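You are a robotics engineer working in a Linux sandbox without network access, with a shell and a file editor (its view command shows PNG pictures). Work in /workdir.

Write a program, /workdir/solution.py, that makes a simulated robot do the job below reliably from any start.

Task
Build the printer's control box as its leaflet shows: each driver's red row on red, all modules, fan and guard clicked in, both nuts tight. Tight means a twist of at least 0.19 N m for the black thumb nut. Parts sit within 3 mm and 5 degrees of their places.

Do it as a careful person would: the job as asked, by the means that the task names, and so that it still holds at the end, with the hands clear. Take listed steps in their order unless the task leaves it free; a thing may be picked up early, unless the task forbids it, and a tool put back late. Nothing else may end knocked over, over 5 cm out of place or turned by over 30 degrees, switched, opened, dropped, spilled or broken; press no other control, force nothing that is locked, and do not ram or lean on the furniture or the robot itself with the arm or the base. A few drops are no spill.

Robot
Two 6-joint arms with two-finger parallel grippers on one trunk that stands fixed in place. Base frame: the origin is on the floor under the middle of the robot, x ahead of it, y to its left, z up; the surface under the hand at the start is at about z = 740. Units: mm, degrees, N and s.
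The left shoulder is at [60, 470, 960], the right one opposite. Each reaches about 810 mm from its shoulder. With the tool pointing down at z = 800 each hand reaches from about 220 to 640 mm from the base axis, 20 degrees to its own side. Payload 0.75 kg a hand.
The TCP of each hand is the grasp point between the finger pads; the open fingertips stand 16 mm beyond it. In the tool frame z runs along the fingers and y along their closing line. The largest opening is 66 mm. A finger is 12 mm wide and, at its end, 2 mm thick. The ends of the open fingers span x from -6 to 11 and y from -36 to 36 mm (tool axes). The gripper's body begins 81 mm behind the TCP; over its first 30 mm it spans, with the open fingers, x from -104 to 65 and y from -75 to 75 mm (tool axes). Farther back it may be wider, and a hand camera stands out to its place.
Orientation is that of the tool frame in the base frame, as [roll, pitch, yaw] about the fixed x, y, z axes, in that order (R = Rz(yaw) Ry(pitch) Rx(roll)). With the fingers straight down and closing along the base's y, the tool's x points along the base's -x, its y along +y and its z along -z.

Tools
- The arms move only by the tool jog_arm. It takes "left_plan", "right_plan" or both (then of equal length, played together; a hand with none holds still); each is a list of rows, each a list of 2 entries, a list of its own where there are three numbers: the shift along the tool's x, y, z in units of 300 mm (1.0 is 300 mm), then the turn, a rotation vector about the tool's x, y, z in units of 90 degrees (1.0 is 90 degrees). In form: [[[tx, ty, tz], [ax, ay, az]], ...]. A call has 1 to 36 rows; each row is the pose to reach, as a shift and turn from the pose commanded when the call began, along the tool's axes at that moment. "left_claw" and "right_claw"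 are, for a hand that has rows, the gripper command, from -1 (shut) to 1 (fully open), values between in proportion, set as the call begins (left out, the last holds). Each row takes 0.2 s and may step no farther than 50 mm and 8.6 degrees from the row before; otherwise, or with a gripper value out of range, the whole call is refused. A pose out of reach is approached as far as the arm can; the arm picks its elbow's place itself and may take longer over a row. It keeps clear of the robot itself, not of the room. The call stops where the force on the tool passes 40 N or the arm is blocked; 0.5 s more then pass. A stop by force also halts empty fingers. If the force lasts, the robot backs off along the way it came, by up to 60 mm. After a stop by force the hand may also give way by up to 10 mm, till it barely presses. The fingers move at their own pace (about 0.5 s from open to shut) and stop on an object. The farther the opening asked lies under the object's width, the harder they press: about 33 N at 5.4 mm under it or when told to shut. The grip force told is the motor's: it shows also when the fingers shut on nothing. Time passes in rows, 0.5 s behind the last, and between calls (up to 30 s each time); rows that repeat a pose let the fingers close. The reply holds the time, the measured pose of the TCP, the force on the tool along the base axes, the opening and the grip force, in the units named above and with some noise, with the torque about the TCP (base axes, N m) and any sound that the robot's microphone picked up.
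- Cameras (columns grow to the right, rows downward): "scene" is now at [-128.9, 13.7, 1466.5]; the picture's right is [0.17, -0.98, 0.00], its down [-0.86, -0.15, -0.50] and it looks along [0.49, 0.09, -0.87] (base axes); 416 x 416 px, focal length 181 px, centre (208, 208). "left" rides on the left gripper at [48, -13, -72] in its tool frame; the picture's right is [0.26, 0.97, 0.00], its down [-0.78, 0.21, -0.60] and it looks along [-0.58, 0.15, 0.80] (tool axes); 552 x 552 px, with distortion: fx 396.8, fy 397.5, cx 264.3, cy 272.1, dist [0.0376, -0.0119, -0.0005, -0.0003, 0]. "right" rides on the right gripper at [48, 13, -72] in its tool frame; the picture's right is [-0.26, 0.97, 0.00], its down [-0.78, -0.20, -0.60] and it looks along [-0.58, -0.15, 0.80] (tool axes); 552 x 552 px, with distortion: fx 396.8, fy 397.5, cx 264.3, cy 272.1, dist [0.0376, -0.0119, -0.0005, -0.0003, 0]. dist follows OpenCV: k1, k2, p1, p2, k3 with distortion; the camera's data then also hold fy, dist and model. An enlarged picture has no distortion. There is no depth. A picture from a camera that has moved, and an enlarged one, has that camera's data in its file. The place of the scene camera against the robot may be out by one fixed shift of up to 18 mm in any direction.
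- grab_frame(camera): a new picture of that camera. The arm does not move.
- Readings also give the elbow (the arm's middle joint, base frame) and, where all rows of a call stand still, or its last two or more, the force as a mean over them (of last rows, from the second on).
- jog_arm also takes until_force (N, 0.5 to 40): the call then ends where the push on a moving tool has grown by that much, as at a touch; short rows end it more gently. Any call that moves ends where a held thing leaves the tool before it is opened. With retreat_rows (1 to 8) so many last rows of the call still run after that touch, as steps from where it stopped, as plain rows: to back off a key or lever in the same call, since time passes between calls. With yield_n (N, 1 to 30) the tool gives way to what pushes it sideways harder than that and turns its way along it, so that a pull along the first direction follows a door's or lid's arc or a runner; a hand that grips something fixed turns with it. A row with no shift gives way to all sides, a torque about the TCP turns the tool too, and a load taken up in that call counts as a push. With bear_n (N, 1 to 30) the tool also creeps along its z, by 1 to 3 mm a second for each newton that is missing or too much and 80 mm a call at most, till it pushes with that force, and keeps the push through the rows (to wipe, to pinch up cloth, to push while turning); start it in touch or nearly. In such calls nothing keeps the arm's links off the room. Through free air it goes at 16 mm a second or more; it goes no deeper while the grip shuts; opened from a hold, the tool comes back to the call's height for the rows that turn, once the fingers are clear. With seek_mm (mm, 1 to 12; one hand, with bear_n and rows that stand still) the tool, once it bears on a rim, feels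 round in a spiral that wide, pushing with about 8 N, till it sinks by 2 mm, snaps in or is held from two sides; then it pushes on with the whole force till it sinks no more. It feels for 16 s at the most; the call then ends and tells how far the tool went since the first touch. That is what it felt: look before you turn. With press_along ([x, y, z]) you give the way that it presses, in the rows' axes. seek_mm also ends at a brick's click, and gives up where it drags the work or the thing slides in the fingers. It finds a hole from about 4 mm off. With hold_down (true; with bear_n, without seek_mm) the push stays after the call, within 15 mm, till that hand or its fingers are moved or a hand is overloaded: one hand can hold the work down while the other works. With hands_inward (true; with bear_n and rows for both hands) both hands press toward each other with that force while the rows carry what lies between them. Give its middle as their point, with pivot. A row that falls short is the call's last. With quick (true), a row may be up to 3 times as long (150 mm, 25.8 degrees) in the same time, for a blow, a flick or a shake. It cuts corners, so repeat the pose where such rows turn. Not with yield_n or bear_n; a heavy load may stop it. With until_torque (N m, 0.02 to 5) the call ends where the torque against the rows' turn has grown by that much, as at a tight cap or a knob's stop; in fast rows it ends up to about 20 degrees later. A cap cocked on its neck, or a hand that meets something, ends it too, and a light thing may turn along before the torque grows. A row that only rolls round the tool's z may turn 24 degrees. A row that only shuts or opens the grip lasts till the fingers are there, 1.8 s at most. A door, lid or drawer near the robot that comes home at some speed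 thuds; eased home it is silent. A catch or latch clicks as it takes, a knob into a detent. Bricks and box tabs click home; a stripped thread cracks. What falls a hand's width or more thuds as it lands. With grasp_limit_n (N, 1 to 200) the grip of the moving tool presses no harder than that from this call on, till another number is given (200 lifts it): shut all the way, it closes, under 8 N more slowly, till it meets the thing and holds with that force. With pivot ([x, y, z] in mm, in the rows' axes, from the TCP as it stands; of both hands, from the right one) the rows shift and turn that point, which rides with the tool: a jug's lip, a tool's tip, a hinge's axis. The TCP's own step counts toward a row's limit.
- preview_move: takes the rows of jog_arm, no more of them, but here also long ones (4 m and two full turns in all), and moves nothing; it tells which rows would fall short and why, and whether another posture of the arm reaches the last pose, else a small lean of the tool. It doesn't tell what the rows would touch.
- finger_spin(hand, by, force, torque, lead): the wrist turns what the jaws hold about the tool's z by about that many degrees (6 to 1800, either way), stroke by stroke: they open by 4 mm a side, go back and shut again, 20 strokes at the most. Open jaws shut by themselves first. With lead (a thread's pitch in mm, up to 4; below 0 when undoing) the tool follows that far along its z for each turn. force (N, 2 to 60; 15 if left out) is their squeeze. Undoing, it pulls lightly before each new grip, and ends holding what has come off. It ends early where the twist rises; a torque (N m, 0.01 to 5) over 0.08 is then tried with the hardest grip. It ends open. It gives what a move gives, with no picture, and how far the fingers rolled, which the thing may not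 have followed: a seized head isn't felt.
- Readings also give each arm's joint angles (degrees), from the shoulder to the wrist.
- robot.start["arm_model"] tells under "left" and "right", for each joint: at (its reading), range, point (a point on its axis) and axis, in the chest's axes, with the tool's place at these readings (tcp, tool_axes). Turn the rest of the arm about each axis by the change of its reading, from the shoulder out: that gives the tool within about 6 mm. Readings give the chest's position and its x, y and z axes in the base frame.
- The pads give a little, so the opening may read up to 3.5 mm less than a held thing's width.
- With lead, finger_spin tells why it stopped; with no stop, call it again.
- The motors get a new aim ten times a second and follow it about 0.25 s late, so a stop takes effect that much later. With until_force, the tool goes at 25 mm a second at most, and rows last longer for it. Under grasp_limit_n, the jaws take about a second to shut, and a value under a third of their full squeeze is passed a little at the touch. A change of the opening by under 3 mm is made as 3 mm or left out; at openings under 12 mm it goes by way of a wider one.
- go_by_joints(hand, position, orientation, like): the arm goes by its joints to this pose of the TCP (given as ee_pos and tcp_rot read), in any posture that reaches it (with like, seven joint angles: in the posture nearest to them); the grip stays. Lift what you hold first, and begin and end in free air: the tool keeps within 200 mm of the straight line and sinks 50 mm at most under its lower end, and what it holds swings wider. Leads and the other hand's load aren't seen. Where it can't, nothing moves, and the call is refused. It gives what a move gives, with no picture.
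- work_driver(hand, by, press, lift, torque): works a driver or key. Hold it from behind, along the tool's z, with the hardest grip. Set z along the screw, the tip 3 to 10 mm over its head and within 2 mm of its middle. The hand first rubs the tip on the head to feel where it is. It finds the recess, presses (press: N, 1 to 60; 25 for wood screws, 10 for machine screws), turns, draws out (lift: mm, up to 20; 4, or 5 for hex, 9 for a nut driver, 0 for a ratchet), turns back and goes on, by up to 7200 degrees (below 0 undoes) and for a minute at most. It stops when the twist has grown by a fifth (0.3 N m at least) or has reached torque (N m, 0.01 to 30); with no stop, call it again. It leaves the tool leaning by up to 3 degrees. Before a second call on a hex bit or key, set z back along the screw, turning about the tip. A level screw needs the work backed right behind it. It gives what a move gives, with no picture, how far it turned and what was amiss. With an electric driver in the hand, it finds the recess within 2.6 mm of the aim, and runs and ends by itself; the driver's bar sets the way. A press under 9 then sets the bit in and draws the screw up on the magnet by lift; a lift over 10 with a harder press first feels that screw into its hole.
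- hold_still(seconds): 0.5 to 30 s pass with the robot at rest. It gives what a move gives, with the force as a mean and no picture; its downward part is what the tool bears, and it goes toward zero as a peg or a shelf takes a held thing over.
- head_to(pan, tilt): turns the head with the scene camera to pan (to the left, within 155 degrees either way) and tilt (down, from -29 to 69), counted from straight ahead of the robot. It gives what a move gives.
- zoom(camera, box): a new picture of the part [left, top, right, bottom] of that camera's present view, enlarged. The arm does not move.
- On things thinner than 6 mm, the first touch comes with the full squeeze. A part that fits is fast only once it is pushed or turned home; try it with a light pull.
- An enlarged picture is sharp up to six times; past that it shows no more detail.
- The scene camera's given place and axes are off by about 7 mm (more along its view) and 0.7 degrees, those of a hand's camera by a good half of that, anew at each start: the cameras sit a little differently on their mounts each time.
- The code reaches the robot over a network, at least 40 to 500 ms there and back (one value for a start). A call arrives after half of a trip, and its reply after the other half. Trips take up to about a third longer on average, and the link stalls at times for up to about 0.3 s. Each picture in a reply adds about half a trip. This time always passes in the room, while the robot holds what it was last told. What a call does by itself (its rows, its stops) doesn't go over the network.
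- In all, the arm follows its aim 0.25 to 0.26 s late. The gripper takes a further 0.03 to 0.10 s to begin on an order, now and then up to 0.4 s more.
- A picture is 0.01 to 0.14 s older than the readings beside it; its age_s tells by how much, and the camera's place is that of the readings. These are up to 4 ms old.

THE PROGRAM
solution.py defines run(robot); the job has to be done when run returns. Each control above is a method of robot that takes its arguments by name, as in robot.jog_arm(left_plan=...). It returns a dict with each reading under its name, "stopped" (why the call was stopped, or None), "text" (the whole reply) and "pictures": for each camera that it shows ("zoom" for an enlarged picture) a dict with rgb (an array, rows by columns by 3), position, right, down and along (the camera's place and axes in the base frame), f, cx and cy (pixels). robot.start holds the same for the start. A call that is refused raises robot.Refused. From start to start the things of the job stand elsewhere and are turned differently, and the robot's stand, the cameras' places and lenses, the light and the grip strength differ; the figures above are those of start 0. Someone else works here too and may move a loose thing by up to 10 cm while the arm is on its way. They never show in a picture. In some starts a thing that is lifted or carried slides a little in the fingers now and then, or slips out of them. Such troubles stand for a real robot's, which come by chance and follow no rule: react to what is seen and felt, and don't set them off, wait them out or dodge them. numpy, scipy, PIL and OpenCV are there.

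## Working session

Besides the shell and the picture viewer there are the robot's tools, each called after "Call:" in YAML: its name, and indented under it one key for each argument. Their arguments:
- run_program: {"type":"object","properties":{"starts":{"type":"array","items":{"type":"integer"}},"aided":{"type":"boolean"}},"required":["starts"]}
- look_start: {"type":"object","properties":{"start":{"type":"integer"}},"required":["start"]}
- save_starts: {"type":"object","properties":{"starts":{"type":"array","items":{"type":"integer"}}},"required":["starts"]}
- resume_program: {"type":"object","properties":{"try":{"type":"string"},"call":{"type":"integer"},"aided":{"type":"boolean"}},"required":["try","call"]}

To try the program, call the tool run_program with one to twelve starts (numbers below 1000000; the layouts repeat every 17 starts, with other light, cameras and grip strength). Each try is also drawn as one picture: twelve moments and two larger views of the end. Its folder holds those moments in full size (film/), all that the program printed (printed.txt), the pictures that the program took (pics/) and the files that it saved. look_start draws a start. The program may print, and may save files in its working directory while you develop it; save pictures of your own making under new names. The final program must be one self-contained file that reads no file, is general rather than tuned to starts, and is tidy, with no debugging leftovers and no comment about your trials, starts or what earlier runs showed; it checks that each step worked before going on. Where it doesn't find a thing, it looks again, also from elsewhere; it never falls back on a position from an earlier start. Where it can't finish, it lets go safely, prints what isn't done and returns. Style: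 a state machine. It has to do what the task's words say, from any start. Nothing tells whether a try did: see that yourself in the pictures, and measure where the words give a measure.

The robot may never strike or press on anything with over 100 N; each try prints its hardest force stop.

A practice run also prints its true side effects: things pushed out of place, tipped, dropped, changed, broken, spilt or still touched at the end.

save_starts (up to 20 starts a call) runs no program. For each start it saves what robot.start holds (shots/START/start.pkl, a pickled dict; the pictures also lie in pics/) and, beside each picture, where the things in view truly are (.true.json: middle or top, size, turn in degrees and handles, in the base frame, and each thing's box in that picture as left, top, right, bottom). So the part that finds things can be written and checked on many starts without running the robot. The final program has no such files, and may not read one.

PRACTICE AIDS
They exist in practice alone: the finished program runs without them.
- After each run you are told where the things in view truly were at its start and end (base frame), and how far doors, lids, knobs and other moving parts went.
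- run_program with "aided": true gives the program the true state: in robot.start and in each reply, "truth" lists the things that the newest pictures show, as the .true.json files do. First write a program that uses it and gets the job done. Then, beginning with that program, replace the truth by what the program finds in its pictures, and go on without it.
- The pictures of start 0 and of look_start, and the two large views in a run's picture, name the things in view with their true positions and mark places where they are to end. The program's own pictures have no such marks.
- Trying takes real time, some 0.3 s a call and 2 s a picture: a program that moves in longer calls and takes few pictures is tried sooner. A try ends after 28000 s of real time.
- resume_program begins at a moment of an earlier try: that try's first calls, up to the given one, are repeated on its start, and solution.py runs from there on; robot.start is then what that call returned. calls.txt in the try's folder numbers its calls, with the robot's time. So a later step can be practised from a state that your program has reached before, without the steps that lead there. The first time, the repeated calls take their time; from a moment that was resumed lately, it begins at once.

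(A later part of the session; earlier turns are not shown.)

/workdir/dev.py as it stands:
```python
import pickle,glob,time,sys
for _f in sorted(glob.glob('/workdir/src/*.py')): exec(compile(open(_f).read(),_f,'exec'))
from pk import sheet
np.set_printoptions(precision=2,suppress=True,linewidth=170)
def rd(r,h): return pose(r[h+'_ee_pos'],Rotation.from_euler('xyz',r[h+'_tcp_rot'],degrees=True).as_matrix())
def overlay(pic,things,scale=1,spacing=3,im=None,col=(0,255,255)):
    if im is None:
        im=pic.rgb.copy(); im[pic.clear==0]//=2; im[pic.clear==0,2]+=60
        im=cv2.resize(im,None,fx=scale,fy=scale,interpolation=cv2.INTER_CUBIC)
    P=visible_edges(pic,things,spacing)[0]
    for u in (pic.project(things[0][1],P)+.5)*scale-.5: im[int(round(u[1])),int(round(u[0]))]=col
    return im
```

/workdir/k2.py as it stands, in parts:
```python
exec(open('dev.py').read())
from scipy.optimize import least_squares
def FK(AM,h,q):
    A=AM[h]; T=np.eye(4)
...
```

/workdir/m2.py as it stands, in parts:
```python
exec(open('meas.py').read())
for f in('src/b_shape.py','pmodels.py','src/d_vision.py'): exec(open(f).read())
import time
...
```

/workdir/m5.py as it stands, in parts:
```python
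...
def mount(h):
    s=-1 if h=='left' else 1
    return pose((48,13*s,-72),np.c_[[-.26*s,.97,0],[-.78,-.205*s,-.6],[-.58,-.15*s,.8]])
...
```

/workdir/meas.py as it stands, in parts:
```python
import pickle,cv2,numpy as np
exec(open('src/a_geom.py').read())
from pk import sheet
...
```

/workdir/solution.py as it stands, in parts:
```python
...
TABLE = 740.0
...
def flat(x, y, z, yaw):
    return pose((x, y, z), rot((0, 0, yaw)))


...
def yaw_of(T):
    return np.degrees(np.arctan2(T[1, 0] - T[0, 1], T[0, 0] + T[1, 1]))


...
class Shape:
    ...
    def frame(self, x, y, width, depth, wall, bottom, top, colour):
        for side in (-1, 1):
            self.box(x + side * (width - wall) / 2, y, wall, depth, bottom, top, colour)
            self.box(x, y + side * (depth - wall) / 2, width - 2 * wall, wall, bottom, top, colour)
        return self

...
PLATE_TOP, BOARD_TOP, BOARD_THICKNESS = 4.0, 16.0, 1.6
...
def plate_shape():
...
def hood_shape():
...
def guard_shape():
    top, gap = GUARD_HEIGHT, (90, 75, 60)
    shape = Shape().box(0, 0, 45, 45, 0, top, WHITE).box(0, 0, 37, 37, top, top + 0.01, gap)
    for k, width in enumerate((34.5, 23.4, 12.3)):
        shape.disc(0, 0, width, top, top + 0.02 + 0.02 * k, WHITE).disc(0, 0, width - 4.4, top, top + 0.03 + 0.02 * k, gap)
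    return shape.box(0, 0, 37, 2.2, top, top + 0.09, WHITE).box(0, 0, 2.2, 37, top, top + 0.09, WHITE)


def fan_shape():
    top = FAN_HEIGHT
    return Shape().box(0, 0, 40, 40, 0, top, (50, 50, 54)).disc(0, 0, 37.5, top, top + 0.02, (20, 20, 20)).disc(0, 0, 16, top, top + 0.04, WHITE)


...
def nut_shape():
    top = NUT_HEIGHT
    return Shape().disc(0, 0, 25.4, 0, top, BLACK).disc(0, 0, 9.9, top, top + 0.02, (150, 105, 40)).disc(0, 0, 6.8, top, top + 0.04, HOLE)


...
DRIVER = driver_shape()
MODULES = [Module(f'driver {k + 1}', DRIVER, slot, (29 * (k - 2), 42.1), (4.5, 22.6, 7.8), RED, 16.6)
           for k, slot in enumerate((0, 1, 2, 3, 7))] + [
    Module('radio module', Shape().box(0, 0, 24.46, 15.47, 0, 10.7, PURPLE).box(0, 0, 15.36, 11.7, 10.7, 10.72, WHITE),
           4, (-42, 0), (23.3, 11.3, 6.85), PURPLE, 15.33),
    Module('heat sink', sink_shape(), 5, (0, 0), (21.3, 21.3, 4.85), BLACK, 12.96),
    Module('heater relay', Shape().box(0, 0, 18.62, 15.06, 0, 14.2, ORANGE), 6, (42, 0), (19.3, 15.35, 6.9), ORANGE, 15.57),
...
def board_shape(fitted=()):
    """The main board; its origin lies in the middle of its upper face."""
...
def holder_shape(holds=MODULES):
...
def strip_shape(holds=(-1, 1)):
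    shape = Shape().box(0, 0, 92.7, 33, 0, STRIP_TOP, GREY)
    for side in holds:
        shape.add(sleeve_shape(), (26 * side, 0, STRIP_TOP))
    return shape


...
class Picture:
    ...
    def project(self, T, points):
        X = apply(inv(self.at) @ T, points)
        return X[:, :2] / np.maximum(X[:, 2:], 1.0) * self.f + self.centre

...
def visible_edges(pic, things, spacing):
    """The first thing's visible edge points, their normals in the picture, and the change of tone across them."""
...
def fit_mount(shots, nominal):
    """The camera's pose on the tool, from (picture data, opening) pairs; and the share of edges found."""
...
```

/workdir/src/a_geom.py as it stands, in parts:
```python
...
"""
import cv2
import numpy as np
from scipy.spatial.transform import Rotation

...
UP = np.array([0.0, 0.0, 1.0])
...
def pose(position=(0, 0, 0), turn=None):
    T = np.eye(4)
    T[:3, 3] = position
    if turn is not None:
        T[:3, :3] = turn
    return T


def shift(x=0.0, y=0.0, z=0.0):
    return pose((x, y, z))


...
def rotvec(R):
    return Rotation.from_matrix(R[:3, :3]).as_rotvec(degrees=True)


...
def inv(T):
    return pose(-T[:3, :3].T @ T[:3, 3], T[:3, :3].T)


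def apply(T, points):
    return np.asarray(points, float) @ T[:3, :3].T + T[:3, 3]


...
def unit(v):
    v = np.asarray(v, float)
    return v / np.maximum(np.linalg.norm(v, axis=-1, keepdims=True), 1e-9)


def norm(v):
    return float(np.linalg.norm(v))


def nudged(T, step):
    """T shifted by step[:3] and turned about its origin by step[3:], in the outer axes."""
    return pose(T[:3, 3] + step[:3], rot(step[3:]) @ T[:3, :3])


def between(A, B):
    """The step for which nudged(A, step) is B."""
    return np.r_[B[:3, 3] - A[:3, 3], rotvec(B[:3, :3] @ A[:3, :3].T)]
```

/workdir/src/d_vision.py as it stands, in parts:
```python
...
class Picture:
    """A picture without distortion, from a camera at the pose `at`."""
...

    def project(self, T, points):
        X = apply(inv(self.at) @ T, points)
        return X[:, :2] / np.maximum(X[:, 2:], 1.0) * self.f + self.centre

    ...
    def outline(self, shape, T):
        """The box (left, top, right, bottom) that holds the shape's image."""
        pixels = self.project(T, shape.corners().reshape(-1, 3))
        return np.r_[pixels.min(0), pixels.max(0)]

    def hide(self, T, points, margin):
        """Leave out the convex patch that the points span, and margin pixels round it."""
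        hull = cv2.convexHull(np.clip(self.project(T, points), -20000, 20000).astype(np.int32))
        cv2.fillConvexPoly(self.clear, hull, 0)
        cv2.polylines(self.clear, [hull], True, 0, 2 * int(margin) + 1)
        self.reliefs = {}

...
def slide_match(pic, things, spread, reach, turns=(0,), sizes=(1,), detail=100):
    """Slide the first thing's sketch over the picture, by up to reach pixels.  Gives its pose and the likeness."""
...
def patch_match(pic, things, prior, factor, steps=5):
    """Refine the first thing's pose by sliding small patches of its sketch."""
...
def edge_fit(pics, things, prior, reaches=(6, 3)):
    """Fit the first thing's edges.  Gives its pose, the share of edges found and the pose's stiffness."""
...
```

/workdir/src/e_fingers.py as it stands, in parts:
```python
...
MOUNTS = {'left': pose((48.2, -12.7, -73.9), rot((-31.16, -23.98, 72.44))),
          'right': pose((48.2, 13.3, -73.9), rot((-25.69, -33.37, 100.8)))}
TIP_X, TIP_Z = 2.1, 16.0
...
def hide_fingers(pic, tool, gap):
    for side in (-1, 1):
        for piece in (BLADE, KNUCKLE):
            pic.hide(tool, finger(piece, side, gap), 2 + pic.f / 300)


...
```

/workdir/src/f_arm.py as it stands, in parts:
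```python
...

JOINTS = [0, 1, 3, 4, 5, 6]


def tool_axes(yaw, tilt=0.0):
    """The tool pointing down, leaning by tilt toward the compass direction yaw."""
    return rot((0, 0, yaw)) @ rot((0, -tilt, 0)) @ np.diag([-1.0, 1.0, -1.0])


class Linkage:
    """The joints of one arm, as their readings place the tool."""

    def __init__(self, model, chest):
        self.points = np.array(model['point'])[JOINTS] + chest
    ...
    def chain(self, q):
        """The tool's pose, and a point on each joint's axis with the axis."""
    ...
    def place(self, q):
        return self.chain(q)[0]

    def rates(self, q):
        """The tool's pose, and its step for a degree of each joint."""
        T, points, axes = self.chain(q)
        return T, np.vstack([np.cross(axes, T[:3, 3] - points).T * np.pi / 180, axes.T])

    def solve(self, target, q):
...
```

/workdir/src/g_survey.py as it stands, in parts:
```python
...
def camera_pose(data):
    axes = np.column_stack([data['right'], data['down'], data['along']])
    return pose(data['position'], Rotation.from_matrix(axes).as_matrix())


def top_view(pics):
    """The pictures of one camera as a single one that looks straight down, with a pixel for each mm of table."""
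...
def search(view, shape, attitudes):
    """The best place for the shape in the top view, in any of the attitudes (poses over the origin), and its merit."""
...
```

```bash
cd /workdir
python - <<'EOF'
s=open('src/f_arm.py').read()
s=s.replace('''JOINTS = [0, 1, 3, 4, 5, 6]
''','''JOINTS = [0, 1, 3, 4, 5, 6]
REACH, HAND_LENGTH = 600.0, 200.0
TIP = np.array([TIP_X, 0.0, TIP_Z])
# How far the joints' zeros, the arm's foot and the fingers may lie from where they are read.
DOUBTS = np.r_[1.5, 1, 1, 3, 3, 3, 6, 6, 2, 0.3, 0.3, 2, 1, 2, 0.3, 0.3, 0.3]
# The joints' springs, in N m for a degree.
SPRINGS = np.array([2.0, 2.3, 4.0, 1.0, 1.0, 0.5])


class Trouble(Exception):
    """Something went other than planned."""
''')
s+='''

class Arm:
    """One arm with its camera.  Poses are those of the true tool, as far as the calibration knows it."""

    def __init__(self, robot, name):
        self.robot, self.name, self.side = robot, name, 1 if name == 'left' else -1
        self.linkage = Linkage(robot.start['arm_model'][name], np.array(robot.start['chest position']))
        self.shoulder = self.linkage.points[1]
        self.errors, self.mount = np.zeros(len(DOUBTS)), MOUNTS[name]
        self.read(robot.start)
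        self.aim = self.linkage.place(self.q)

    def read(self, reply):
        name = self.name
        reading = pose(reply[name + '_ee_pos'], Rotation.from_euler('xyz', reply[name + '_tcp_rot'], degrees=True).as_matrix())
        self.q = self.linkage.solve(reading, np.array(reply[name + '_joint angles'])[JOINTS])
        self.gap, self.force = reply[name + '_finger_gap'], np.array(reply[name + '_force'])
        self.reply = reply

    def ends(self, errors):
        """The corrections at the arm's foot and at its fingers."""
        return (nudged(pose(self.shoulder), np.r_[errors[6:11], 0]) @ pose(-self.shoulder), nudged(np.eye(4), errors[11:]))

    def true(self, q, errors):
        foot, fingers = self.ends(errors)
        return foot @ self.linkage.place(q + errors[:6]) @ fingers

    @property
    def tool(self):
        return self.true(self.q, self.errors)

    def joints(self, target, near):
        foot, fingers = self.ends(self.errors)
        reading = inv(foot) @ target @ inv(fingers)
        wrist = apply(reading, (0, 0, -HAND_LENGTH)) - self.shoulder
        reading[:3, 3] -= unit(wrist) * max(norm(wrist) - REACH - 3, 0)
        return self.linkage.solve(reading, near + self.errors[:6]) - self.errors[:6]

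    def stretch(self, target):
        """The distance from the shoulder to the wrist, with the tool at the target."""
        foot, fingers = self.ends(self.errors)
        return norm(apply(inv(foot) @ target @ inv(fingers), (0, 0, -HAND_LENGTH)) - self.shoulder)

    def bearing(self, point):
        return np.degrees(np.arctan2(point[1] - self.shoulder[1], point[0] - self.shoulder[0]))

    def slack(self, q):
        """Gravity and friction keep each joint off its aim: the middle and half the width of that band."""
        T, points, _ = self.linkage.chain(q)
        out = unit(np.cross(np.cross(points[0] - points[1], self.linkage.chain(q)[2][1]), UP))
        elbow, hand = ((np.array([points[2], apply(T, (0, 0, -160))]) - self.shoulder) @ np.cross(self.linkage.chain(q)[2][1], UP))
        load = 0.0076 * elbow + 0.012 * hand
        low = np.array([-0.2, -0.35 - 0.3 * load, -0.8, -0.15, -0.25, -0.2])
        high = np.array([0.2, 0.3 - 0.075 * load, 0.15, 0.15, 0.25, 0.2])
        return (high + low) / 2, (high - low) / 2

    def lean(self):
        """Where each joint's aim lies in its band, from -1 to 1."""
        middle, half = self.slack(self.q)
        return np.clip((self.linkage.solve(self.aim, self.q) - self.q - middle) / half, -1, 1)

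    def anchor(self, lean):
        """Take the aim to lie at these places in the bands."""
        middle, half = self.slack(self.q)
        self.aim = self.linkage.place(self.q + middle + lean * half)

    def call(self, control, **options):
        """Use a control that leaves the aim unknown."""
        self.read(getattr(self.robot, control)(**options))
        self.anchor(0.0)
        return self.reply

    def jog(self, aims, claw=None):
        """Send the aims as rows."""
        path, last = [], self.aim
        for aim in aims:
            step = between(last, aim)
            count = int(max(norm(step[:3]) / 49, norm(step[3:]) / 8.4)) + 1
            path += [nudged(last, step * (k + 1) / count) for k in range(count)]
            last = aim
        options = {} if claw is None else {self.name + '_claw': float(np.clip(claw / 33 - 1, -1, 1))}
        for first in range(0, len(path), 36):
            steps = [inv(self.aim) @ aim for aim in path[first:first + 36]]
            rows = [[(step[:3, 3] / 300).tolist(), (rotvec(step) / 90).tolist()] for step in steps]
            self.read(self.robot.jog_arm(**{self.name + '_plan': rows}, **options))
            self.aim = self.aim @ steps[-1]
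            if self.reply['stopped']:
                self.anchor(0.0)
                raise Trouble(f'the {self.name} arm was stopped: {self.reply["stopped"]}')

    def claw(self, gap):
        self.jog([self.aim] * 2, gap)

    def move(self, target, pace=40.0, claw=None):
        """Go to the target along a straight line, at about pace mm a row."""
        start, q, lean = self.tool, self.q, self.lean()
        step = between(start, target)
        count = int(1.3 * max(norm(step[:3]) / pace, norm(step[3:]) * 6 / pace)) + 1
        before, aims = self.q, []
        for share in np.arange(1, count + 1) / count:
            last, q = q, self.joints(nudged(start, step * share * share * (3 - 2 * share)), q)
            lean = np.clip(lean + (q - last) / 0.15, -1, 1)
            middle, half = self.slack(q)
            aims.append(self.linkage.place(q + middle + lean * half))
        self.jog(aims + aims[-1:] * (count > 2), claw)
        self.anchor(np.where(((self.q - before) * lean > 0.7) & (np.abs(self.q - q) < 3), lean, self.lean()))

    def settle(self, target, point=TIP, within=0.35, height=1.5):
        """Bring a point of the tool to where the target has it, closely sideways and roughly in height."""
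        boost, last = 1.0, None
        for _ in range(14):
            miss = apply(target, point) - apply(self.tool, point)
            askew = norm(between(self.tool, target)[3:])
            if norm(miss[:2]) < within and abs(miss[2]) < height and askew < 0.9:
                return
            if norm(miss[:2]) > 2.5 or miss[2] > height or miss[2] < -2 * height or askew >= 0.9:
                self.move(target, 10)
                boost, last = 1.0, None
            else:
                boost = min(2 * boost, 4) if last is not None and miss[:2] @ last > 0.6 * last @ last else 1.0
                last = miss[:2]
                self.jog([shift(*(0.85 * boost * miss[:2]), min(miss[2] + height / 2, 0)) @ self.aim])

    def bear(self, target, push, rows=3):
        """Aim at the target so that, held back there, the tool pushes with this force (base axes)."""
        q = self.joints(target, self.q)
        middle, half = self.slack(q)
        torque = np.degrees(self.linkage.rates(q)[1][:3].T @ push) / 1000
        lean = np.clip(self.lean() + (q - self.q) / 0.15 + torque, -1, 1)
        step = between(self.aim, self.linkage.place(q + middle + lean * half + torque / SPRINGS))
        self.jog([nudged(self.aim, step * (k + 1) / rows) for k in range(rows)])

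    def shot(self):
        return self.robot.zoom(camera=self.name, box=[0, 0, 552, 552])['pictures']['zoom']

    def picture(self):
        reply = self.robot.zoom(camera=self.name, box=[0, 0, 552, 552])
        if self.name + '_ee_pos' in reply:
            self.read(reply)
        pic = Picture(reply['pictures']['zoom'], self.tool @ self.mount)
        hide_fingers(pic, self.tool, self.gap)
        return pic

    def viewpoint(self, point, heading, tilt, distance):
        """The pose from which the camera has the point just ahead of the fingertips."""
        R = tool_axes(heading, tilt)
        sight = unit(np.array([TIP_X + 16, 0, TIP_Z]) - self.mount[:3, 3])
        return pose(point - R @ (self.mount[:3, 3] + distance * sight), R)
'''
s=s.replace('''        T, points, _ = self.linkage.chain(q)
        out = unit(np.cross(np.cross(points[0] - points[1], self.linkage.chain(q)[2][1]), UP))
        elbow, hand = ((np.array([points[2], apply(T, (0, 0, -160))]) - self.shoulder) @ np.cross(self.linkage.chain(q)[2][1], UP))
''','''        T, points, axes = self.linkage.chain(q)
        elbow, hand = (np.array([points[2], apply(T, (0, 0, -160))]) - self.shoulder) @ np.cross(axes[1], UP)
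''')
open('src/f_arm.py','w').write(s)
s=open('src/a_geom.py').read()
s=s.replace("from scipy.spatial.transform import Rotation","from scipy.optimize import least_squares\nfrom scipy.spatial.transform import Rotation")
open('src/a_geom.py','w').write(s)
s=open('src/d_vision.py').read()
s+='''

def locate(pic, things, doubt, spread):
    """Fit the first thing, which may lie doubt mm from its given pose.  Gives its pose and the share of edges found."""
    shape, T = things[0]
    prior, others = (T, spread), list(things[1:])
    reach = doubt * pic.f / norm(T[:3, 3] - pic.at[:3, 3])
    if reach > 14:
        turn = min(2 * spread[5], 9)
        T, _ = slide_match(pic, things, spread, reach, (-turn, -turn / 2, 0, turn / 2, turn), (0.94, 1, 1.06))
    if reach > 5:
        box = np.clip(pic.outline(shape, T), 0, pic.size)
        factor = int(np.clip(max(box[2:] - box[:2]) / 130, 1, 3))
        for factor in (factor, max(factor - 1, 1 + (factor > 1))):
            T = patch_match(pic, [(shape, T)] + others, prior, factor)
    return edge_fit([pic], [(shape, T)] + others, prior)[:2]
'''
open('src/d_vision.py','w').write(s)
EOF
python - <<'EOF'
exec(open('/workdir/dev.py').read())
D,AM=pickle.load(open('/workdir/runs/009_start4/kin.pkl','rb'))
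class R: start={'arm_model':AM,'chest position':[0,0,960]}
for d in D[:60:6]+D[-10:-8]:
    h=d['h']; R.start.update({h+'_ee_pos':d['read'][:3,3],h+'_tcp_rot':Rotation.from_matrix(d['read'][:3,:3]).as_euler('xyz',degrees=True),h+'_joint angles':d['q'],h+'_finger_gap':66,h+'_force':[0,0,0]})
    A=Arm(R,h); m,hf=A.slack(A.q); print(A.q,(m-hf)[1],(m+hf)[1],A.stretch(A.tool))
t=time.time();[A.joints(shift(5,5,5)@A.tool,A.q) for _ in range(20)];print((time.time()-t)/20)
EOF
```

```text
[ 35.05  -5.13 119.56   1.16  69.2   23.74] -1.5150204045538018 0.0087448988615495 354.7844919870693
[ 24.31   2.9  111.36  -1.84  72.06 -18.35] -1.7574854247887046 -0.0518713561971762 388.9118181638643
[ 29.62   8.49 108.44   3.68  76.9   14.18] -1.8852976516188527 -0.08382441290471321 400.68963632008115
[ 31.42  27.89  95.72  25.52  49.78 -78.1 ] -2.406092130549563 -0.21402303263739064 448.35891069058584
[ 27.48  15.79 116.02   0.04  48.9   27.5 ] -1.9700300469700305 -0.10500751174250755 369.677615923734
[ 27.23  16.33 115.22  -0.08  49.21  27.33] -1.98811009362674 -0.10952752340668503 372.99540673935684
[ 27.51  16.26 116.17  -0.12  48.91  27.64] -1.9736450270475676 -0.10591125676189206 369.0396426427305
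[ 27.08  16.23 116.75  -0.13  48.81  27.2 ] -1.9646343667875374 -0.10365859169688452 366.5980025914694
[ 27.46  16.15 116.8   -0.06  48.71  27.55] -1.963194766443669 -0.10329869161091743 366.40186696942726
[ 27.85  16.07 116.52  -0.21  49.25  28.04] -1.965091695463118 -0.10377292386577952 367.5774886923144
[40.02 34.83 86.74 -0.09 60.51 40.  ] -2.559881712331954 -0.25247042808298836 478.9915333272679
[40.   34.9  86.61 -0.1  60.71 39.99] -2.5617294862141025 -0.25293237155352566 479.42434840098883
0.0016747593879699707
```

```bash
cd /workdir && cat >> src/f_arm.py <<'EOF'


def calibrate(arms, sightings):
    """Fit the arms' errors and the things' places to the sightings: (arm, joints, thing, its pose in the tool frame)."""
    things = list(dict.fromkeys(thing for _, _, thing, _ in sightings))
    count = len(DOUBTS) * len(arms)

    def unpack(x):
        places = {thing: thing.pose @ flat(a, b, 0, yaw) for thing, (a, b, yaw) in zip(things, x[count:].reshape(-1, 3))}
        return dict(zip(arms, x[:count].reshape(len(arms), -1))), places

    def misfit(x):
        errors, places = unpack(x)
        misses = [between(places[thing], arm.true(q, errors[arm]) @ seen) / (0.5, 0.5, 0.5, 0.25, 0.25, 0.15)
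                  for arm, q, thing, seen in sightings]
        return np.r_[np.ravel(misses), x / np.r_[np.tile(DOUBTS, len(arms)), np.tile((8, 8, 2), len(things))]]

    start = np.r_[np.ravel([arm.errors for arm in arms]), np.zeros(3 * len(things))]
    errors, places = unpack(least_squares(misfit, start, loss='soft_l1', xtol=1e-3, max_nfev=10).x)
    for arm in arms:
        arm.errors = errors[arm]
    return places
EOF
cat > hooks.py <<'EOF'


# ======== development hooks (not part of the final program)
import pickle,io,os,sys,time
np.set_printoptions(precision=2,suppress=True,linewidth=200)
SHOTS=[]; CALLS=[0]
class Counting:
    def __init__(s,r): s.__dict__['r']=r
    def __getattr__(s,k):
        v=getattr(s.r,k)
        if k in('start','Refused') or not callable(v): return v
        def f(**a):
            CALLS[0]+=1; r=v(**a)
            extra=[l for l in r['text'].split('\n') if not l.startswith(('time_s','left_','right_','chest','head pan','left joints','right joints'))]
            if k!='zoom' and extra: print('   <%d %s>'%(CALLS[0],k),' | '.join(extra)[:400])
            if 'truth' in r: TRUTH[:]=r['truth']
            return r
        return f
TRUTH=[]
def draw(pic,things,im=None,col=(0,255,255)):
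    if im is None: im=pic.rgb.copy(); im[pic.clear==0,2]|=48
    try:
        P=visible_edges(pic,things,4)[0]
        for u in pic.project(things[0][1],P): im[int(round(u[1])),int(round(u[0]))]=col
    except Exception as e: pass
    return im
def keep(im,text=''):
    im=np.ascontiguousarray(im); cv2.putText(im,'%d c%d %s'%(len(SHOTS),CALLS[0],text),(3,14),0,.5,(255,255,0),1)
    cv2.imwrite('v%03d.jpg'%len(SHOTS),im[...,::-1],[1,93]); SHOTS.append(1); return len(SHOTS)-1
_locate=locate
def locate(pic,things,doubt,spread,*a,**k):
    T,s=_locate(pic,things,doubt,spread,*a,**k)
    n=keep(draw(pic,[(things[0][0],T)]+list(things[1:])),'%.2f'%s)
    if VERBOSE: print('   v%d locate share %.2f moved'%(n,s),between(things[0][1],T))
    return T,s
VERBOSE=True
_GL={}
def _globals():
    if not _GL:
        for k,m in enumerate(MODULES): _GL['m%d'%k]=m
        _GL['DRIVER']=DRIVER
        for k,v in list(globals().items()):
            if isinstance(v,type) and v.__module__==__name__: _GL['c'+k]=v
    return _GL
def save_state(job,name):
    class P(pickle.Pickler):
        def persistent_id(s,o):
            if isinstance(o,Counting): return 'robot'
            for k,v in _globals().items():
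                if o is v: return k
    with open('state_%s_%d.pkl'%(name,CALLS[0]),'wb') as f: P(f).dump((job,CALLS[0]))
    print('== state',name,'at call',CALLS[0])
def load_state(path,robot):
    class U(pickle.Unpickler):
        def persistent_load(s,k): return robot if k=='robot' else _globals()[k]
    job,CALLS[0]=U(open(path,'rb')).load(); return job
EOF
cat > x5.py <<'EOF'

class Thing:
    def __init__(self, name, shape, yaws, height=0.0):
        self.name, self.shape, self.pose = name, shape, None
        self.attitudes = [flat(0, 0, TABLE + height, yaw) for yaw in yaws]

FACING = range(-135, -44, 15)
class Job:
    def __init__(self, robot):
        self.robot = robot
        self.left, self.right = self.arms = [Arm(robot, 'left'), Arm(robot, 'right')]
        self.hood, self.board = Thing('hood', hood_shape(), FACING), Thing('main board', board_shape(), FACING, 15.6)
        self.box, self.holder = Thing('base plate', plate_shape(), FACING), Thing('holder', holder_shape(), FACING)
        self.strip = Thing('strip', strip_shape(), range(0, 180, 15))
        self.fan, self.guard = Thing('fan', fan_shape(), range(0, 90, 15)), Thing('guard', guard_shape(), range(0, 90, 15))
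        self.nuts = [Thing('nut', nut_shape(), [0]) for _ in range(2)]
        self.things = [self.hood, self.holder, self.box, self.board, self.strip, self.fan, self.guard] + self.nuts

    def overview(self):
        data = self.robot.grab_frame(camera='scene')['pictures']['scene']
        whole = Picture(data, camera_pose(data))
        pics = []
        for x in (370, 640):
            for y in (370, 150, -50, -250):
                (u, v), = whole.project(np.eye(4), [(x, y, TABLE + 15)])
                half = 0.2 * whole.f
                data = self.robot.zoom(camera='scene', box=[int(u - half), int(v - half), int(u + half), int(v + half)])['pictures']['zoom']
                pics.append(Picture(data, camera_pose(data)))
        return top_view(pics)

    def survey(self):
        for arm in self.arms:
            arm.call('go_by_joints', hand=arm.name, position=[220, 520 * arm.side, 1080], orientation=[180, 0, 180])
        self.robot.head_to(pan=0, tilt=48)
        view = self.overview(); im=view.rgb.copy()
        for thing in self.things:
            thing.pose, merit = search(view, thing.shape, thing.attitudes)
            print(thing.name,thing.pose[:3,3],yaw_of(thing.pose),merit); draw(view,[(thing.shape,thing.pose)],im)
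            for corners in thing.shape.corners():
                view.hide(thing.pose, corners, 1)
        keep(im)

    def park(self, arm):
        arm.move(shift(0,0,max(0,900-arm.tool[2,3]))@arm.tool)
        arm.move(pose((220, 520 * arm.side, 1080), tool_axes(0)))

    def calibrate(self):
        sightings = []
        for arm, own in ((self.left, self.board), (self.right, self.holder)):
            shots = []
            for gap in (43, 23, 66):
                arm.claw(gap)
                shots.append((arm.shot(), arm.gap))
            arm.mount, share = fit_mount(shots, MOUNTS[arm.name]); print('mount',share,between(MOUNTS[arm.name],arm.mount),[s[1] for s in shots])
            for k, (thing, turn, tilt, distance) in enumerate(((own, 0, 0, 300), (own, -50, 0, 260), (own, 50, 10, 260), (own, 0, 30, 240), (own, -25, -10, 210),
                                                (own, 70, 0, 220), (own, -70, 15, 280), (own, 25, 20, 200),
                                                (self.box, 0, 25, 300), (self.box, 35, 10, 260), (self.box, -35, 15, 240))):
                point = thing.pose[:3, 3]
                arm.move(arm.viewpoint(point, arm.bearing(point) + turn, tilt, distance))
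                rough = sum(s[0] is arm for s in sightings) < 3 or k==8
                T, share = locate(arm.picture(), [(thing.shape, thing.pose)], 45 if rough else 10, (30, 30, 30, 4, 4, 4))
                if share > 0.35:
                    sightings.append((arm, arm.q, thing, inv(arm.tool) @ T))
                if k in (0,2,7,10):
                    for thing, T in calibrate(self.arms, sightings).items():
                        thing.pose = T
                    print(arm.errors)
            self.park(arm)
        for arm,q,thing,seen in sightings: print(arm.name,thing.name,between(thing.pose,arm.true(q,arm.errors)@seen))
        for t in self.things: print(t.name,t.pose[:3,3],yaw_of(t.pose))

def run(robot):
    job=Job(Counting(robot)); job.survey(); job.calibrate(); save_state(job,'cal')
EOF
cat src/*.py hooks.py x5.py > solution.py
cat > vs.py <<'EOF'
import sys,glob,cv2,numpy as np
run=sorted(glob.glob('/workdir/runs/%s*'%sys.argv[1]))[-1] if sys.argv[1]!='-' else sorted(glob.glob('/workdir/runs/*'))[-1]
cols,size=int(sys.argv[2]),int(sys.argv[3]); idx=[]
for a in sys.argv[4:]:
    idx+=list(range(int(a.split('-')[0]),int(a.split('-')[1])+1)) if '-' in a else [int(a)]
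ims=[cv2.resize(cv2.imread('%s/v%03d.jpg'%(run,i)),(size,size),interpolation=cv2.INTER_AREA if size<552 else cv2.INTER_CUBIC) for i in idx if glob.glob('%s/v%03d.jpg'%(run,i))]
while len(ims)%cols: ims.append(ims[0]*0)
cv2.imwrite('/workdir/pics/m.png',np.vstack([np.hstack(ims[i:i+cols]) for i in range(0,len(ims),cols)]))
EOF
```

```text
(no output)
```

Call:
run_program:
  starts: [4]

```text
start 4: the program ran to its end; ended at 139 s after 72 calls; force stops 0; side effects: none; picture: runs/013_start4/film.png
truly, at the start (base frame, mm): steel base plate middle [455.0, 71.0, 775.0], turned -95.0 degrees; main board middle [421.0, 303.0, 766.0], turned -89.0 degrees; vented hood middle [665.0, 334.0, 772.0], turned -72.0 degrees; motor driver middle [518.0, -133.0, 761.0], turned -100.0 degrees; motor driver middle [512.0, -172.0, 761.0], turned -100.0 degrees; motor driver middle [505.0, -212.0, 761.0], turned -100.0 degrees; motor driver middle [498.0, -251.0, 761.0], turned -100.0 degrees; motor driver middle [453.0, -243.0, 761.0], turned -100.0 degrees; radio module middle [473.0, -125.0, 757.0], turned -100.0 degrees; heat sink middle [466.0, -164.0, 758.0], turned -100.0 degrees; heater relay middle [459.0, -204.0, 759.0], turned -100.0 degrees; terminal block middle [428.0, -117.0, 759.0], turned -100.0 degrees; terminal block middle [421.0, -156.0, 759.0], turned -100.0 degrees; red blade fuse middle [414.0, -196.0, 760.0], turned -100.0 degrees; yellow blade fuse middle [407.0, -235.0, 760.0], turned -100.0 degrees; cooling fan middle [639.0, 115.0, 750.0], turned -114.0 degrees
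truly, at the end (base frame, mm): steel base plate middle [455.0, 71.0, 775.0], turned -95.0 degrees; main board middle [421.0, 303.0, 766.0], turned -89.0 degrees; vented hood middle [665.0, 334.0, 772.0], turned -72.0 degrees; heat sink middle [466.0, -164.0, 758.0], turned -100.0 degrees; terminal block middle [428.0, -117.0, 759.0], turned -100.0 degrees; cooling fan middle [639.0, 115.0, 750.0], turned -114.0 degrees; fan guard middle [597.0, 30.0, 745.0], turned -88.0 degrees; poppy pane middle [434.0, -430.0, 792.0], turned -90.0 degrees; poppy pane middle [470.0, -430.0, 792.0], turned -90.0 degrees; poppy pane middle [506.0, -430.0, 792.0], turned -90.0 degrees; lantern base middle [485.0, -590.0, 760.0], turned -90.0 degrees; panel rack middle [485.0, -430.0, 750.0], turned -90.0 degrees; poppy pane middle [537.0, -430.0, 792.0], turned -90.0 degrees; folded yellow t-shirt middle [382.0, 785.0, 771.0], turned -89.0 degrees
8 -1.86]
[ 1.72  0.66 -0.89 -3.4  -0.03 -1.74  0.5   0.43 -0.01 -0.17 -0.   -0.72  0.28  0.08 -0.06  0.01 -0.55]
   v15 locate share 0.65 moved [-2.35  1.72  2.85  1.01  0.25  0.49]
   v16 locate share 0.71 moved [-0.85 -0.76 -2.07  0.12 -0.39 -0.02]
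   v17 locate share 0.70 moved [-1.44  0.71 -1.11  0.12 -0.63 -0.02]
   v18 locate share 0.62 moved [-2.03  0.22 -0.56  0.84 -0.69  0.3 ]
   v19 locate share 0.68 moved [-1.18 -0.39  1.    0.21  0.19  0.06]
[ 1.25  0.04 -0.41 -3.13  0.62 -3.83  2.45  3.15 -1.15 -0.33 -0.03  1.29  0.31  0.5   0.06 -0.15 -0.02]
   v20 locate share 0.59 moved [ 1.6  -7.96  0.56  0.34 -0.4  -0.76]
   v21 locate share 0.69 moved [-0.31 -8.31  1.38  0.34 -0.17 -0.84]
   v22 locate share 0.52 moved [ 1.55 -8.13  1.76 -0.01 -0.13 -0.85]
[ 1.74  0.05 -0.48 -3.09  0.55 -3.75  3.8   4.82 -0.42 -0.55 -0.02  1.    0.18  0.41 -0.02 -0.12 -0.  ]
left main board [-0.16 -0.18  0.09  0.13 -0.26  0.07]
left main board [-0.1  -0.29 -0.29  0.26  0.07  0.07]
left main board [ 0.02 -0.53  0.03 -0.19 -0.08 -0.08]
left main board [0.4  0.57 0.42 0.2  0.27 0.01]
left main board [ 0.15  0.04 -0.85  0.03 -0.02  0.03]
left main board [-0.05 -0.01 -0.06 -0.04 -0.03 -0.06]
left main board [-0.04  0.26 -0.14  0.09  0.19  0.01]
left main board [-0.16 -0.26 -0.1   0.03  0.23 -0.06]
left base plate [ 0.94  0.28  0.1  -0.29 -0.09 -0.07]
left base plate [-0.13  0.38 -0.04  0.39 -0.2   0.11]
left base plate [-0.7  -0.09  0.8  -0.56 -0.1  -0.03]
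right holder [-0.34  0.19 -0.05 -0.15  0.15 -0.  ]
right holder [-0.04  0.14 -0.11  0.1  -0.01  0.06]
right holder [ 0.4   0.02  0.11 -0.13  0.07 -0.07]
right holder [-0.17  0.19  0.32 -0.06  0.06  0.04]
right holder [ 0.09  0.05 -0.43  0.02 -0.01 -0.  ]
right holder [ 0.04  0.14 -0.54 -0.07 -0.18 -0.08]
right holder [-0.15 -0.23 -0.37 -0.06 -0.15  0.08]
right holder [ 0.07 -0.06  0.21 -0.19  0.13 -0.04]
right base plate [ 0.26  0.93 -0.18  0.28 -0.31  0.06]
right base plate [-1.69  0.49  0.45  0.21 -0.11 -0.04]
right base plate [ 0.13  0.56  0.67 -0.02 -0.07 -0.02]
hood [668.98 349.38 740.  ] -71.86660573183944
holder [ 463.7  -177.14  740.01] -99.32556435658934
base plate [454.27  78.14 740.  ] -94.55039881906735
main board [414.83 309.75 755.6 ] -88.4219597256423
strip [609.78 -56.36 740.  ] 106.27167090078488
fan [645.15 126.98 740.  ] 66.53444680225348
guard [602.44  39.74 740.  ] 1.846775173146214
nut [ 610.26 -220.98  740.  ] -3.3042190719333666
nut [ 602.74 -159.14  740.  ] 2.707946232611852
== state cal at call 72
```

```bash
cd /workdir && cp x5.py x5_base.py && sed -i '/^def run(robot):/,$d' x5_base.py && python - <<'EOF'
s=open('src/d_vision.py').read()
s=s.replace("""    def project(self, T, points):""","""    def within(self, frame):
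        \"\"\"The same picture for poses that are given in this frame.\"\"\"
        other = copy.copy(self)
        other.at = inv(frame) @ self.at
        return other

    def project(self, T, points):""")
open('src/d_vision.py','w').write(s)
s=open('src/a_geom.py').read()
s=s.replace("import cv2\n","import copy\n\nimport cv2\n")
open('src/a_geom.py','w').write(s)
EOF
cat > x6.py <<'EOF'

def grip_at(point, heading, tilt):
    R = tool_axes(heading, tilt)
    return pose(np.asarray(point,float) - R @ TIP, R)
def up(z,T): return shift(0,0,z)@T
def look(arm,thing,doubt,others=(),pic=None):
    T,share=locate(pic or arm.picture(),[(thing.shape,thing.pose)]+list(others),doubt,(doubt,doubt,2,.6,.6,max(1,doubt/4)))
    if share>.3: thing.pose=T
    return share
def in_hand(arm,shape,held,pic=None):
    T,share=locate((pic or arm.picture()).within(arm.tool),[(shape,held)],2,(2,.7,2,1,3,2)); return T
def stat(arm,tag,T=None): print(tag,'c%d'%CALLS[0],'t',arm.reply['time_s'],'err',between(T,arm.tool) if T is not None else '','F',arm.force,'M',arm.reply[arm.name+'_torque'],'gap',arm.gap,arm.reply[arm.name+'_grip_force'])
EOF
cat > x7.py <<'EOF'
def run(robot):
    job=load_state('/workdir/runs/013_start4/state_cal_72.pkl',Counting(robot)); A=job.left; B=job.board; P=job.box
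    G=grip_at((1,-41.95,9),0,0); seat=shift(0,0,BOARD_TOP)
    A.move(up(150,P.pose@seat@G)); look(A,P,5)
    A.move(up(90,P.pose@seat@G)); look(A,P,3)
    A.move(up(100,B.pose@G)); A.move(up(40,B.pose@G),claw=36); stat(A,'hover',up(40,B.pose@G)); look(A,B,4)
    A.move(up(16,B.pose@G),10); A.settle(up(16,B.pose@G)); stat(A,'hover',up(16,B.pose@G)); look(A,B,2)
    A.move(B.pose@G,6); stat(A,'down',B.pose@G); A.settle(B.pose@G); stat(A,'settled',B.pose@G)
    A.claw(0); stat(A,'closed',B.pose@G); held=in_hand(A,B.shape,inv(A.tool)@B.pose)
    A.move(up(15,A.tool),8); stat(A,'lift'); held=in_hand(A,B.shape,held)
    A.move(up(90,A.tool),20); held=in_hand(A,B.shape,held); print(between(inv(G),held))
    T=P.pose@seat@inv(held)
    A.move(up(100,T),25); held=in_hand(A,B.shape,held); look(A,P,2,[(B.shape,A.tool@held)])
    save_state(job,'over')
    T=P.pose@seat@inv(held); c=held[:3,3]
    A.move(up(62,T),8); stat(A,'above',up(62,T)); A.settle(up(62,T),c); stat(A,'settled',up(62,T)); held=in_hand(A,B.shape,held)
    for z in (56,53,50,45,35,20,10,3,0,-3):
        A.move(up(z,T),4); stat(A,z,up(z,T))
    held=in_hand(A,B.shape,held); print('board in plate',between(P.pose@seat,A.tool@held))
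    T0=A.tool; goal=flat(295,50,740,-90)@inv(P.pose)@T0
    for s in (.1,.4,.7,1):
        T=nudged(T0,s*between(T0,goal)); A.move(T,10); stat(A,'drag',T); held=in_hand(A,B.shape,held)
    B.pose=A.tool@held
    A.claw(36); A.move(up(100,A.tool),20); look(A,B,3); P.pose=B.pose@inv(seat)
    job.park(A); save_state(job,'board')
EOF
cat src/*.py hooks.py x5_base.py x6.py x7.py > solution.py; sed -n '70,74p' runs/013_start4/calls.txt | cut -c1-150
```

```text
70 130.3 s zoom
71 134.0 s jog_arm
72 139.1 s jog_arm
```

Call:
resume_program:
  try: "013_start4"
  call: 72

```text
start 4: the program ran to its end; ended at 223 s after 77 calls; force stops 0; side effects: none; picture: runs/014_start4/film.png
truly, at the start (base frame, mm): steel base plate middle [455.0, 71.0, 775.0], turned -95.0 degrees; main board middle [421.0, 303.0, 766.0], turned -89.0 degrees; vented hood middle [665.0, 334.0, 772.0], turned -72.0 degrees; motor driver middle [518.0, -133.0, 761.0], turned -100.0 degrees; motor driver middle [512.0, -172.0, 761.0], turned -100.0 degrees; motor driver middle [505.0, -212.0, 761.0], turned -100.0 degrees; motor driver middle [498.0, -251.0, 761.0], turned -100.0 degrees; motor driver middle [453.0, -243.0, 761.0], turned -100.0 degrees; radio module middle [473.0, -125.0, 757.0], turned -100.0 degrees; heat sink middle [466.0, -164.0, 758.0], turned -100.0 degrees; heater relay middle [459.0, -204.0, 759.0], turned -100.0 degrees; terminal block middle [428.0, -117.0, 759.0], turned -100.0 degrees; terminal block middle [421.0, -156.0, 759.0], turned -100.0 degrees; red blade fuse middle [414.0, -196.0, 760.0], turned -100.0 degrees; yellow blade fuse middle [407.0, -235.0, 760.0], turned -100.0 degrees; cooling fan middle [639.0, 115.0, 750.0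], turned -114.0 degrees
truly, at the end (base frame, mm): steel base plate middle [293.0, 45.0, 775.0], turned -93.0 degrees; main board middle [285.0, 54.0, 795.0], turned -99.0 degrees; vented hood middle [665.0, 334.0, 772.0], turned -72.0 degrees; motor driver middle [505.0, -212.0, 761.0], turned -100.0 degrees; heat sink middle [466.0, -164.0, 758.0], turned -100.0 degrees; heater relay middle [459.0, -204.0, 759.0], turned -100.0 degrees; terminal block middle [428.0, -117.0, 759.0], turned -100.0 degrees; terminal block middle [421.0, -156.0, 759.0], turned -100.0 degrees; cooling fan middle [639.0, 115.0, 750.0], turned -114.0 degrees; fan guard middle [597.0, 30.0, 745.0], turned -88.0 degrees; poppy pane middle [434.0, -430.0, 792.0], turned -90.0 degrees; poppy pane middle [470.0, -430.0, 792.0], turned -90.0 degrees; poppy pane middle [506.0, -430.0, 792.0], turned -90.0 degrees; lantern base middle [485.0, -590.0, 760.0], turned -90.0 degrees; folded yellow t-shirt middle [382.0, 785.0, 771.0], turned -89.0 degrees; panel rack middle [485.0, -430.0, 750.0], turned -90.0 degrees
02  0.03  0.05 -0.  ]
   v8 locate share 0.97 moved [ 0.21 -0.02 -0.01  0.   -0.    0.07]
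== state over at call 109
above c110 t 179.7 err [ 0.24 -0.65 -1.08 -0.05 -0.15 -0.22] F [ 1.3 -1.6  3.7] M [0.24, 0.26, -0.04] gap 15.0 32.6
settled c124 t 190.8 err [-0.79  0.66 -0.53  0.08  0.25 -0.23] F [ 5.  -5.1  1.1] M [0.18, 0.3, 0.08] gap 15.0 33.3
   v9 locate share 0.53 moved [-0.01 -0.    0.03  0.02 -0.05 -0.  ]
56 c126 t 192.3 err [-0.97  0.78 -1.35 -0.04  0.17 -0.17] F [ 1.9 -1.9  3.9] M [0.15, 0.25, 0.03] gap 15.0 33.0
53 c127 t 193.1 err [-0.36  1.43 -3.21  0.46  0.23 -0.18] F [-11.9  14.5  -0.8] M [-0.13, 0.03, -0.01] gap 15.0 33.1
50 c128 t 194.1 err [ 0.2  -0.17 -2.04  0.04 -0.05  0.01] F [ 6.9 -6.5  0.7] M [0.32, 0.22, 0.0] gap 15.0 33.3
45 c129 t 194.9 err [-1.35  1.25 -1.76  0.24  0.14 -0.02] F [1.5 0.  2.5] M [0.13, 0.17, -0.04] gap 15.0 33.6
35 c130 t 196.3 err [-1.27  1.11 -2.74  0.23  0.26  0.02] F [-5.   5.3  1.8] M [-0.08, 0.02, 0.01] gap 15.0 33.0
20 c131 t 198.1 err [-1.53  1.46 -0.96  0.1   0.09 -0.05] F [ 2.1 -3.   3.7] M [0.26, 0.19, -0.08] gap 15.0 32.6
10 c132 t 199.7 err [-0.21  0.93 -0.2   0.31  0.36  0.42] F [-11.3  12.7   2.2] M [0.13, 0.22, -0.01] gap 15.0 33.2
3 c133 t 201.1 err [-0.2   0.12  0.09 -0.15 -0.17 -0.02] F [ 3.2 -2.3  4.8] M [0.37, 0.29, 0.01] gap 15.0 33.3
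0 c134 t 202.1 err [ 0.05 -0.04  2.87  0.18  0.1  -0.01] F [-9.2 12.1  9.1] M [0.26, 0.38, -0.03] gap 15.0 33.2
-3 c135 t 203.1 err [ 0.39 -0.17  4.98 -0.15 -0.17 -0.02] F [ 1.6 -0.8 17.9] M [0.63, 0.5, -0.07] gap 15.0 32.9
   v10 locate share 0.53 moved [ 0.2  -0.06 -0.34  0.09 -0.05 -0.08]
board in plate [ 0.42 -0.05  2.42 -0.24 -0.04  0.06]
drag c137 t 204.9 err [13.23  3.31  0.86 -0.86 -1.61  0.24] F [ 20.6 -13.9  -2.9] M [0.29, 0.32, -0.08] gap 15.0 33.3
   v11 locate share 0.52 moved [-0.26 -0.03  0.27  0.52  0.77  0.73]
drag c139 t 207.9 err [ 9.94  6.15  1.23  0.38 -0.62  1.22] F [17.8 -4.9 -0.1] M [0.16, -0.39, 0.03] gap 15.0 32.7
   v12 locate share 0.53 moved [-0.42  0.37 -1.29 -1.75 -0.9   0.78]
drag c141 t 210.8 err [-2.73 -2.05  1.06 -0.    0.25 -0.38] F [17.  -9.  -5.6] M [0.35, 0.15, -0.1] gap 15.0 33.0
   v13 locate share 0.52 moved [ 0.61  0.04 -0.15 -0.21  0.38 -0.57]
drag c143 t 213.2 err [ 0.4  -0.89  0.77  0.27  0.32 -0.11] F [15.5 -7.7 -2.7] M [0.23, -0.39, -0.05] gap 15.0 32.3
   v14 locate share 0.56 moved [-0.4  -0.06 -0.01  0.27 -0.02  0.93]
   v15 locate share 0.11 moved [-1.29  0.84 -0.31 -0.04  0.01  0.07]
== state board at call 149
```

```bash
cd /workdir && cat $(ls -d runs/* | tail -1)/printed.txt | cut -c1-170; python vs.py - 5 380 0-14
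```

```text
   v0 locate share 0.62 moved [-0.5  -0.38 -0.23  0.32 -0.04  0.08]
   v1 locate share 0.53 moved [-0.13 -0.28  0.14  0.13  0.11 -0.1 ]
hover c78 t 149.2 err [-0.39 -2.18  2.43 -0.24 -0.08  0.3 ] F [ 2.3 -0.4  4.8] M [0.06, 0.23, -0.02] gap 36.1 0.1
   v2 locate share 0.73 moved [-0.16 -0.35 -0.16  0.19  0.14 -0.  ]
hover c94 t 162.4 err [ 0.98 -0.13  0.62  0.05 -0.03  0.28] F [-2.4 -0.6 -4.6] M [-0.1, -0.1, 0.03] gap 36.1 0.0
   v3 locate share 0.65 moved [ 0.05  0.3   0.05 -0.   -0.11  0.1 ]
down c96 t 164.5 err [-0.31  0.34  0.81 -0.05  0.14 -0.  ] F [ 2.3 -1.4  5.7] M [0.16, 0.29, -0.02] gap 36.1 0.2
settled c100 t 167.7 err [-0.24 -0.21 -0.96  0.15  0.06 -0.41] F [-1.4  1.  -4.9] M [0.03, 0.26, 0.01] gap 36.1 0.1
closed c101 t 168.8 err [ 0.81 -0.8  -0.71  0.19 -0.36 -0.3 ] F [ 2.5 -0.4  0. ] M [0.11, 0.37, 0.05] gap 15.0 33.2
   v4 locate share 0.57 moved [-0.64  0.99 -0.47 -0.33  0.09 -0.02]
lift c103 t 170.7 err  F [ -1.1   0.  -10.4] M [-0.1, -0.27, -0.07] gap 15.0 33.3
   v5 locate share 0.55 moved [ 0.    0.02  0.04 -0.04  0.07 -0.01]
   v6 locate share 0.58 moved [-0.01 -0.01 -0.02  0.02 -0.08  0.01]
[ 0.31  0.04 -0.88  0.02 -0.11 -0.32]
   v7 locate share 0.53 moved [ 0.05 -0.01  0.02  0.03  0.05 -0.  ]
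   v8 locate share 0.97 moved [ 0.21 -0.02 -0.01  0.   -0.    0.07]
== state over at call 109
above c110 t 179.7 err [ 0.24 -0.65 -1.08 -0.05 -0.15 -0.22] F [ 1.3 -1.6  3.7] M [0.24, 0.26, -0.04] gap 15.0 32.6
settled c124 t 190.8 err [-0.79  0.66 -0.53  0.08  0.25 -0.23] F [ 5.  -5.1  1.1] M [0.18, 0.3, 0.08] gap 15.0 33.3
   v9 locate share 0.53 moved [-0.01 -0.    0.03  0.02 -0.05 -0.  ]
56 c126 t 192.3 err [-0.97  0.78 -1.35 -0.04  0.17 -0.17] F [ 1.9 -1.9  3.9] M [0.15, 0.25, 0.03] gap 15.0 33.0
53 c127 t 193.1 err [-0.36  1.43 -3.21  0.46  0.23 -0.18] F [-11.9  14.5  -0.8] M [-0.13, 0.03, -0.01] gap 15.0 33.1
50 c128 t 194.1 err [ 0.2  -0.17 -2.04  0.04 -0.05  0.01] F [ 6.9 -6.5  0.7] M [0.32, 0.22, 0.0] gap 15.0 33.3
45 c129 t 194.9 err [-1.35  1.25 -1.76  0.24  0.14 -0.02] F [1.5 0.  2.5] M [0.13, 0.17, -0.04] gap 15.0 33.6
35 c130 t 196.3 err [-1.27  1.11 -2.74  0.23  0.26  0.02] F [-5.   5.3  1.8] M [-0.08, 0.02, 0.01] gap 15.0 33.0
20 c131 t 198.1 err [-1.53  1.46 -0.96  0.1   0.09 -0.05] F [ 2.1 -3.   3.7] M [0.26, 0.19, -0.08] gap 15.0 32.6
10 c132 t 199.7 err [-0.21  0.93 -0.2   0.31  0.36  0.42] F [-11.3  12.7   2.2] M [0.13, 0.22, -0.01] gap 15.0 33.2
3 c133 t 201.1 err [-0.2   0.12  0.09 -0.15 -0.17 -0.02] F [ 3.2 -2.3  4.8] M [0.37, 0.29, 0.01] gap 15.0 33.3
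0 c134 t 202.1 err [ 0.05 -0.04  2.87  0.18  0.1  -0.01] F [-9.2 12.1  9.1] M [0.26, 0.38, -0.03] gap 15.0 33.2
-3 c135 t 203.1 err [ 0.39 -0.17  4.98 -0.15 -0.17 -0.02] F [ 1.6 -0.8 17.9] M [0.63, 0.5, -0.07] gap 15.0 32.9
   v10 locate share 0.53 moved [ 0.2  -0.06 -0.34  0.09 -0.05 -0.08]
board in plate [ 0.42 -0.05  2.42 -0.24 -0.04  0.06]
drag c137 t 204.9 err [13.23  3.31  0.86 -0.86 -1.61  0.24] F [ 20.6 -13.9  -2.9] M [0.29, 0.32, -0.08] gap 15.0 33.3
   v11 locate share 0.52 moved [-0.26 -0.03  0.27  0.52  0.77  0.73]
drag c139 t 207.9 err [ 9.94  6.15  1.23  0.38 -0.62  1.22] F [17.8 -4.9 -0.1] M [0.16, -0.39, 0.03] gap 15.0 32.7
   v12 locate share 0.53 moved [-0.42  0.37 -1.29 -1.75 -0.9   0.78]
drag c141 t 210.8 err [-2.73 -2.05  1.06 -0.    0.25 -0.38] F [17.  -9.  -5.6] M [0.35, 0.15, -0.1] gap 15.0 33.0
   v13 locate share 0.52 moved [ 0.61  0.04 -0.15 -0.21  0.38 -0.57]
drag c143 t 213.2 err [ 0.4  -0.89  0.77  0.27  0.32 -0.11] F [15.5 -7.7 -2.7] M [0.23, -0.39, -0.05] gap 15.0 32.3
   v14 locate share 0.56 moved [-0.4  -0.06 -0.01  0.27 -0.02  0.93]
   v15 locate share 0.11 moved [-1.29  0.84 -0.31 -0.04  0.01  0.07]
== state board at call 149
```

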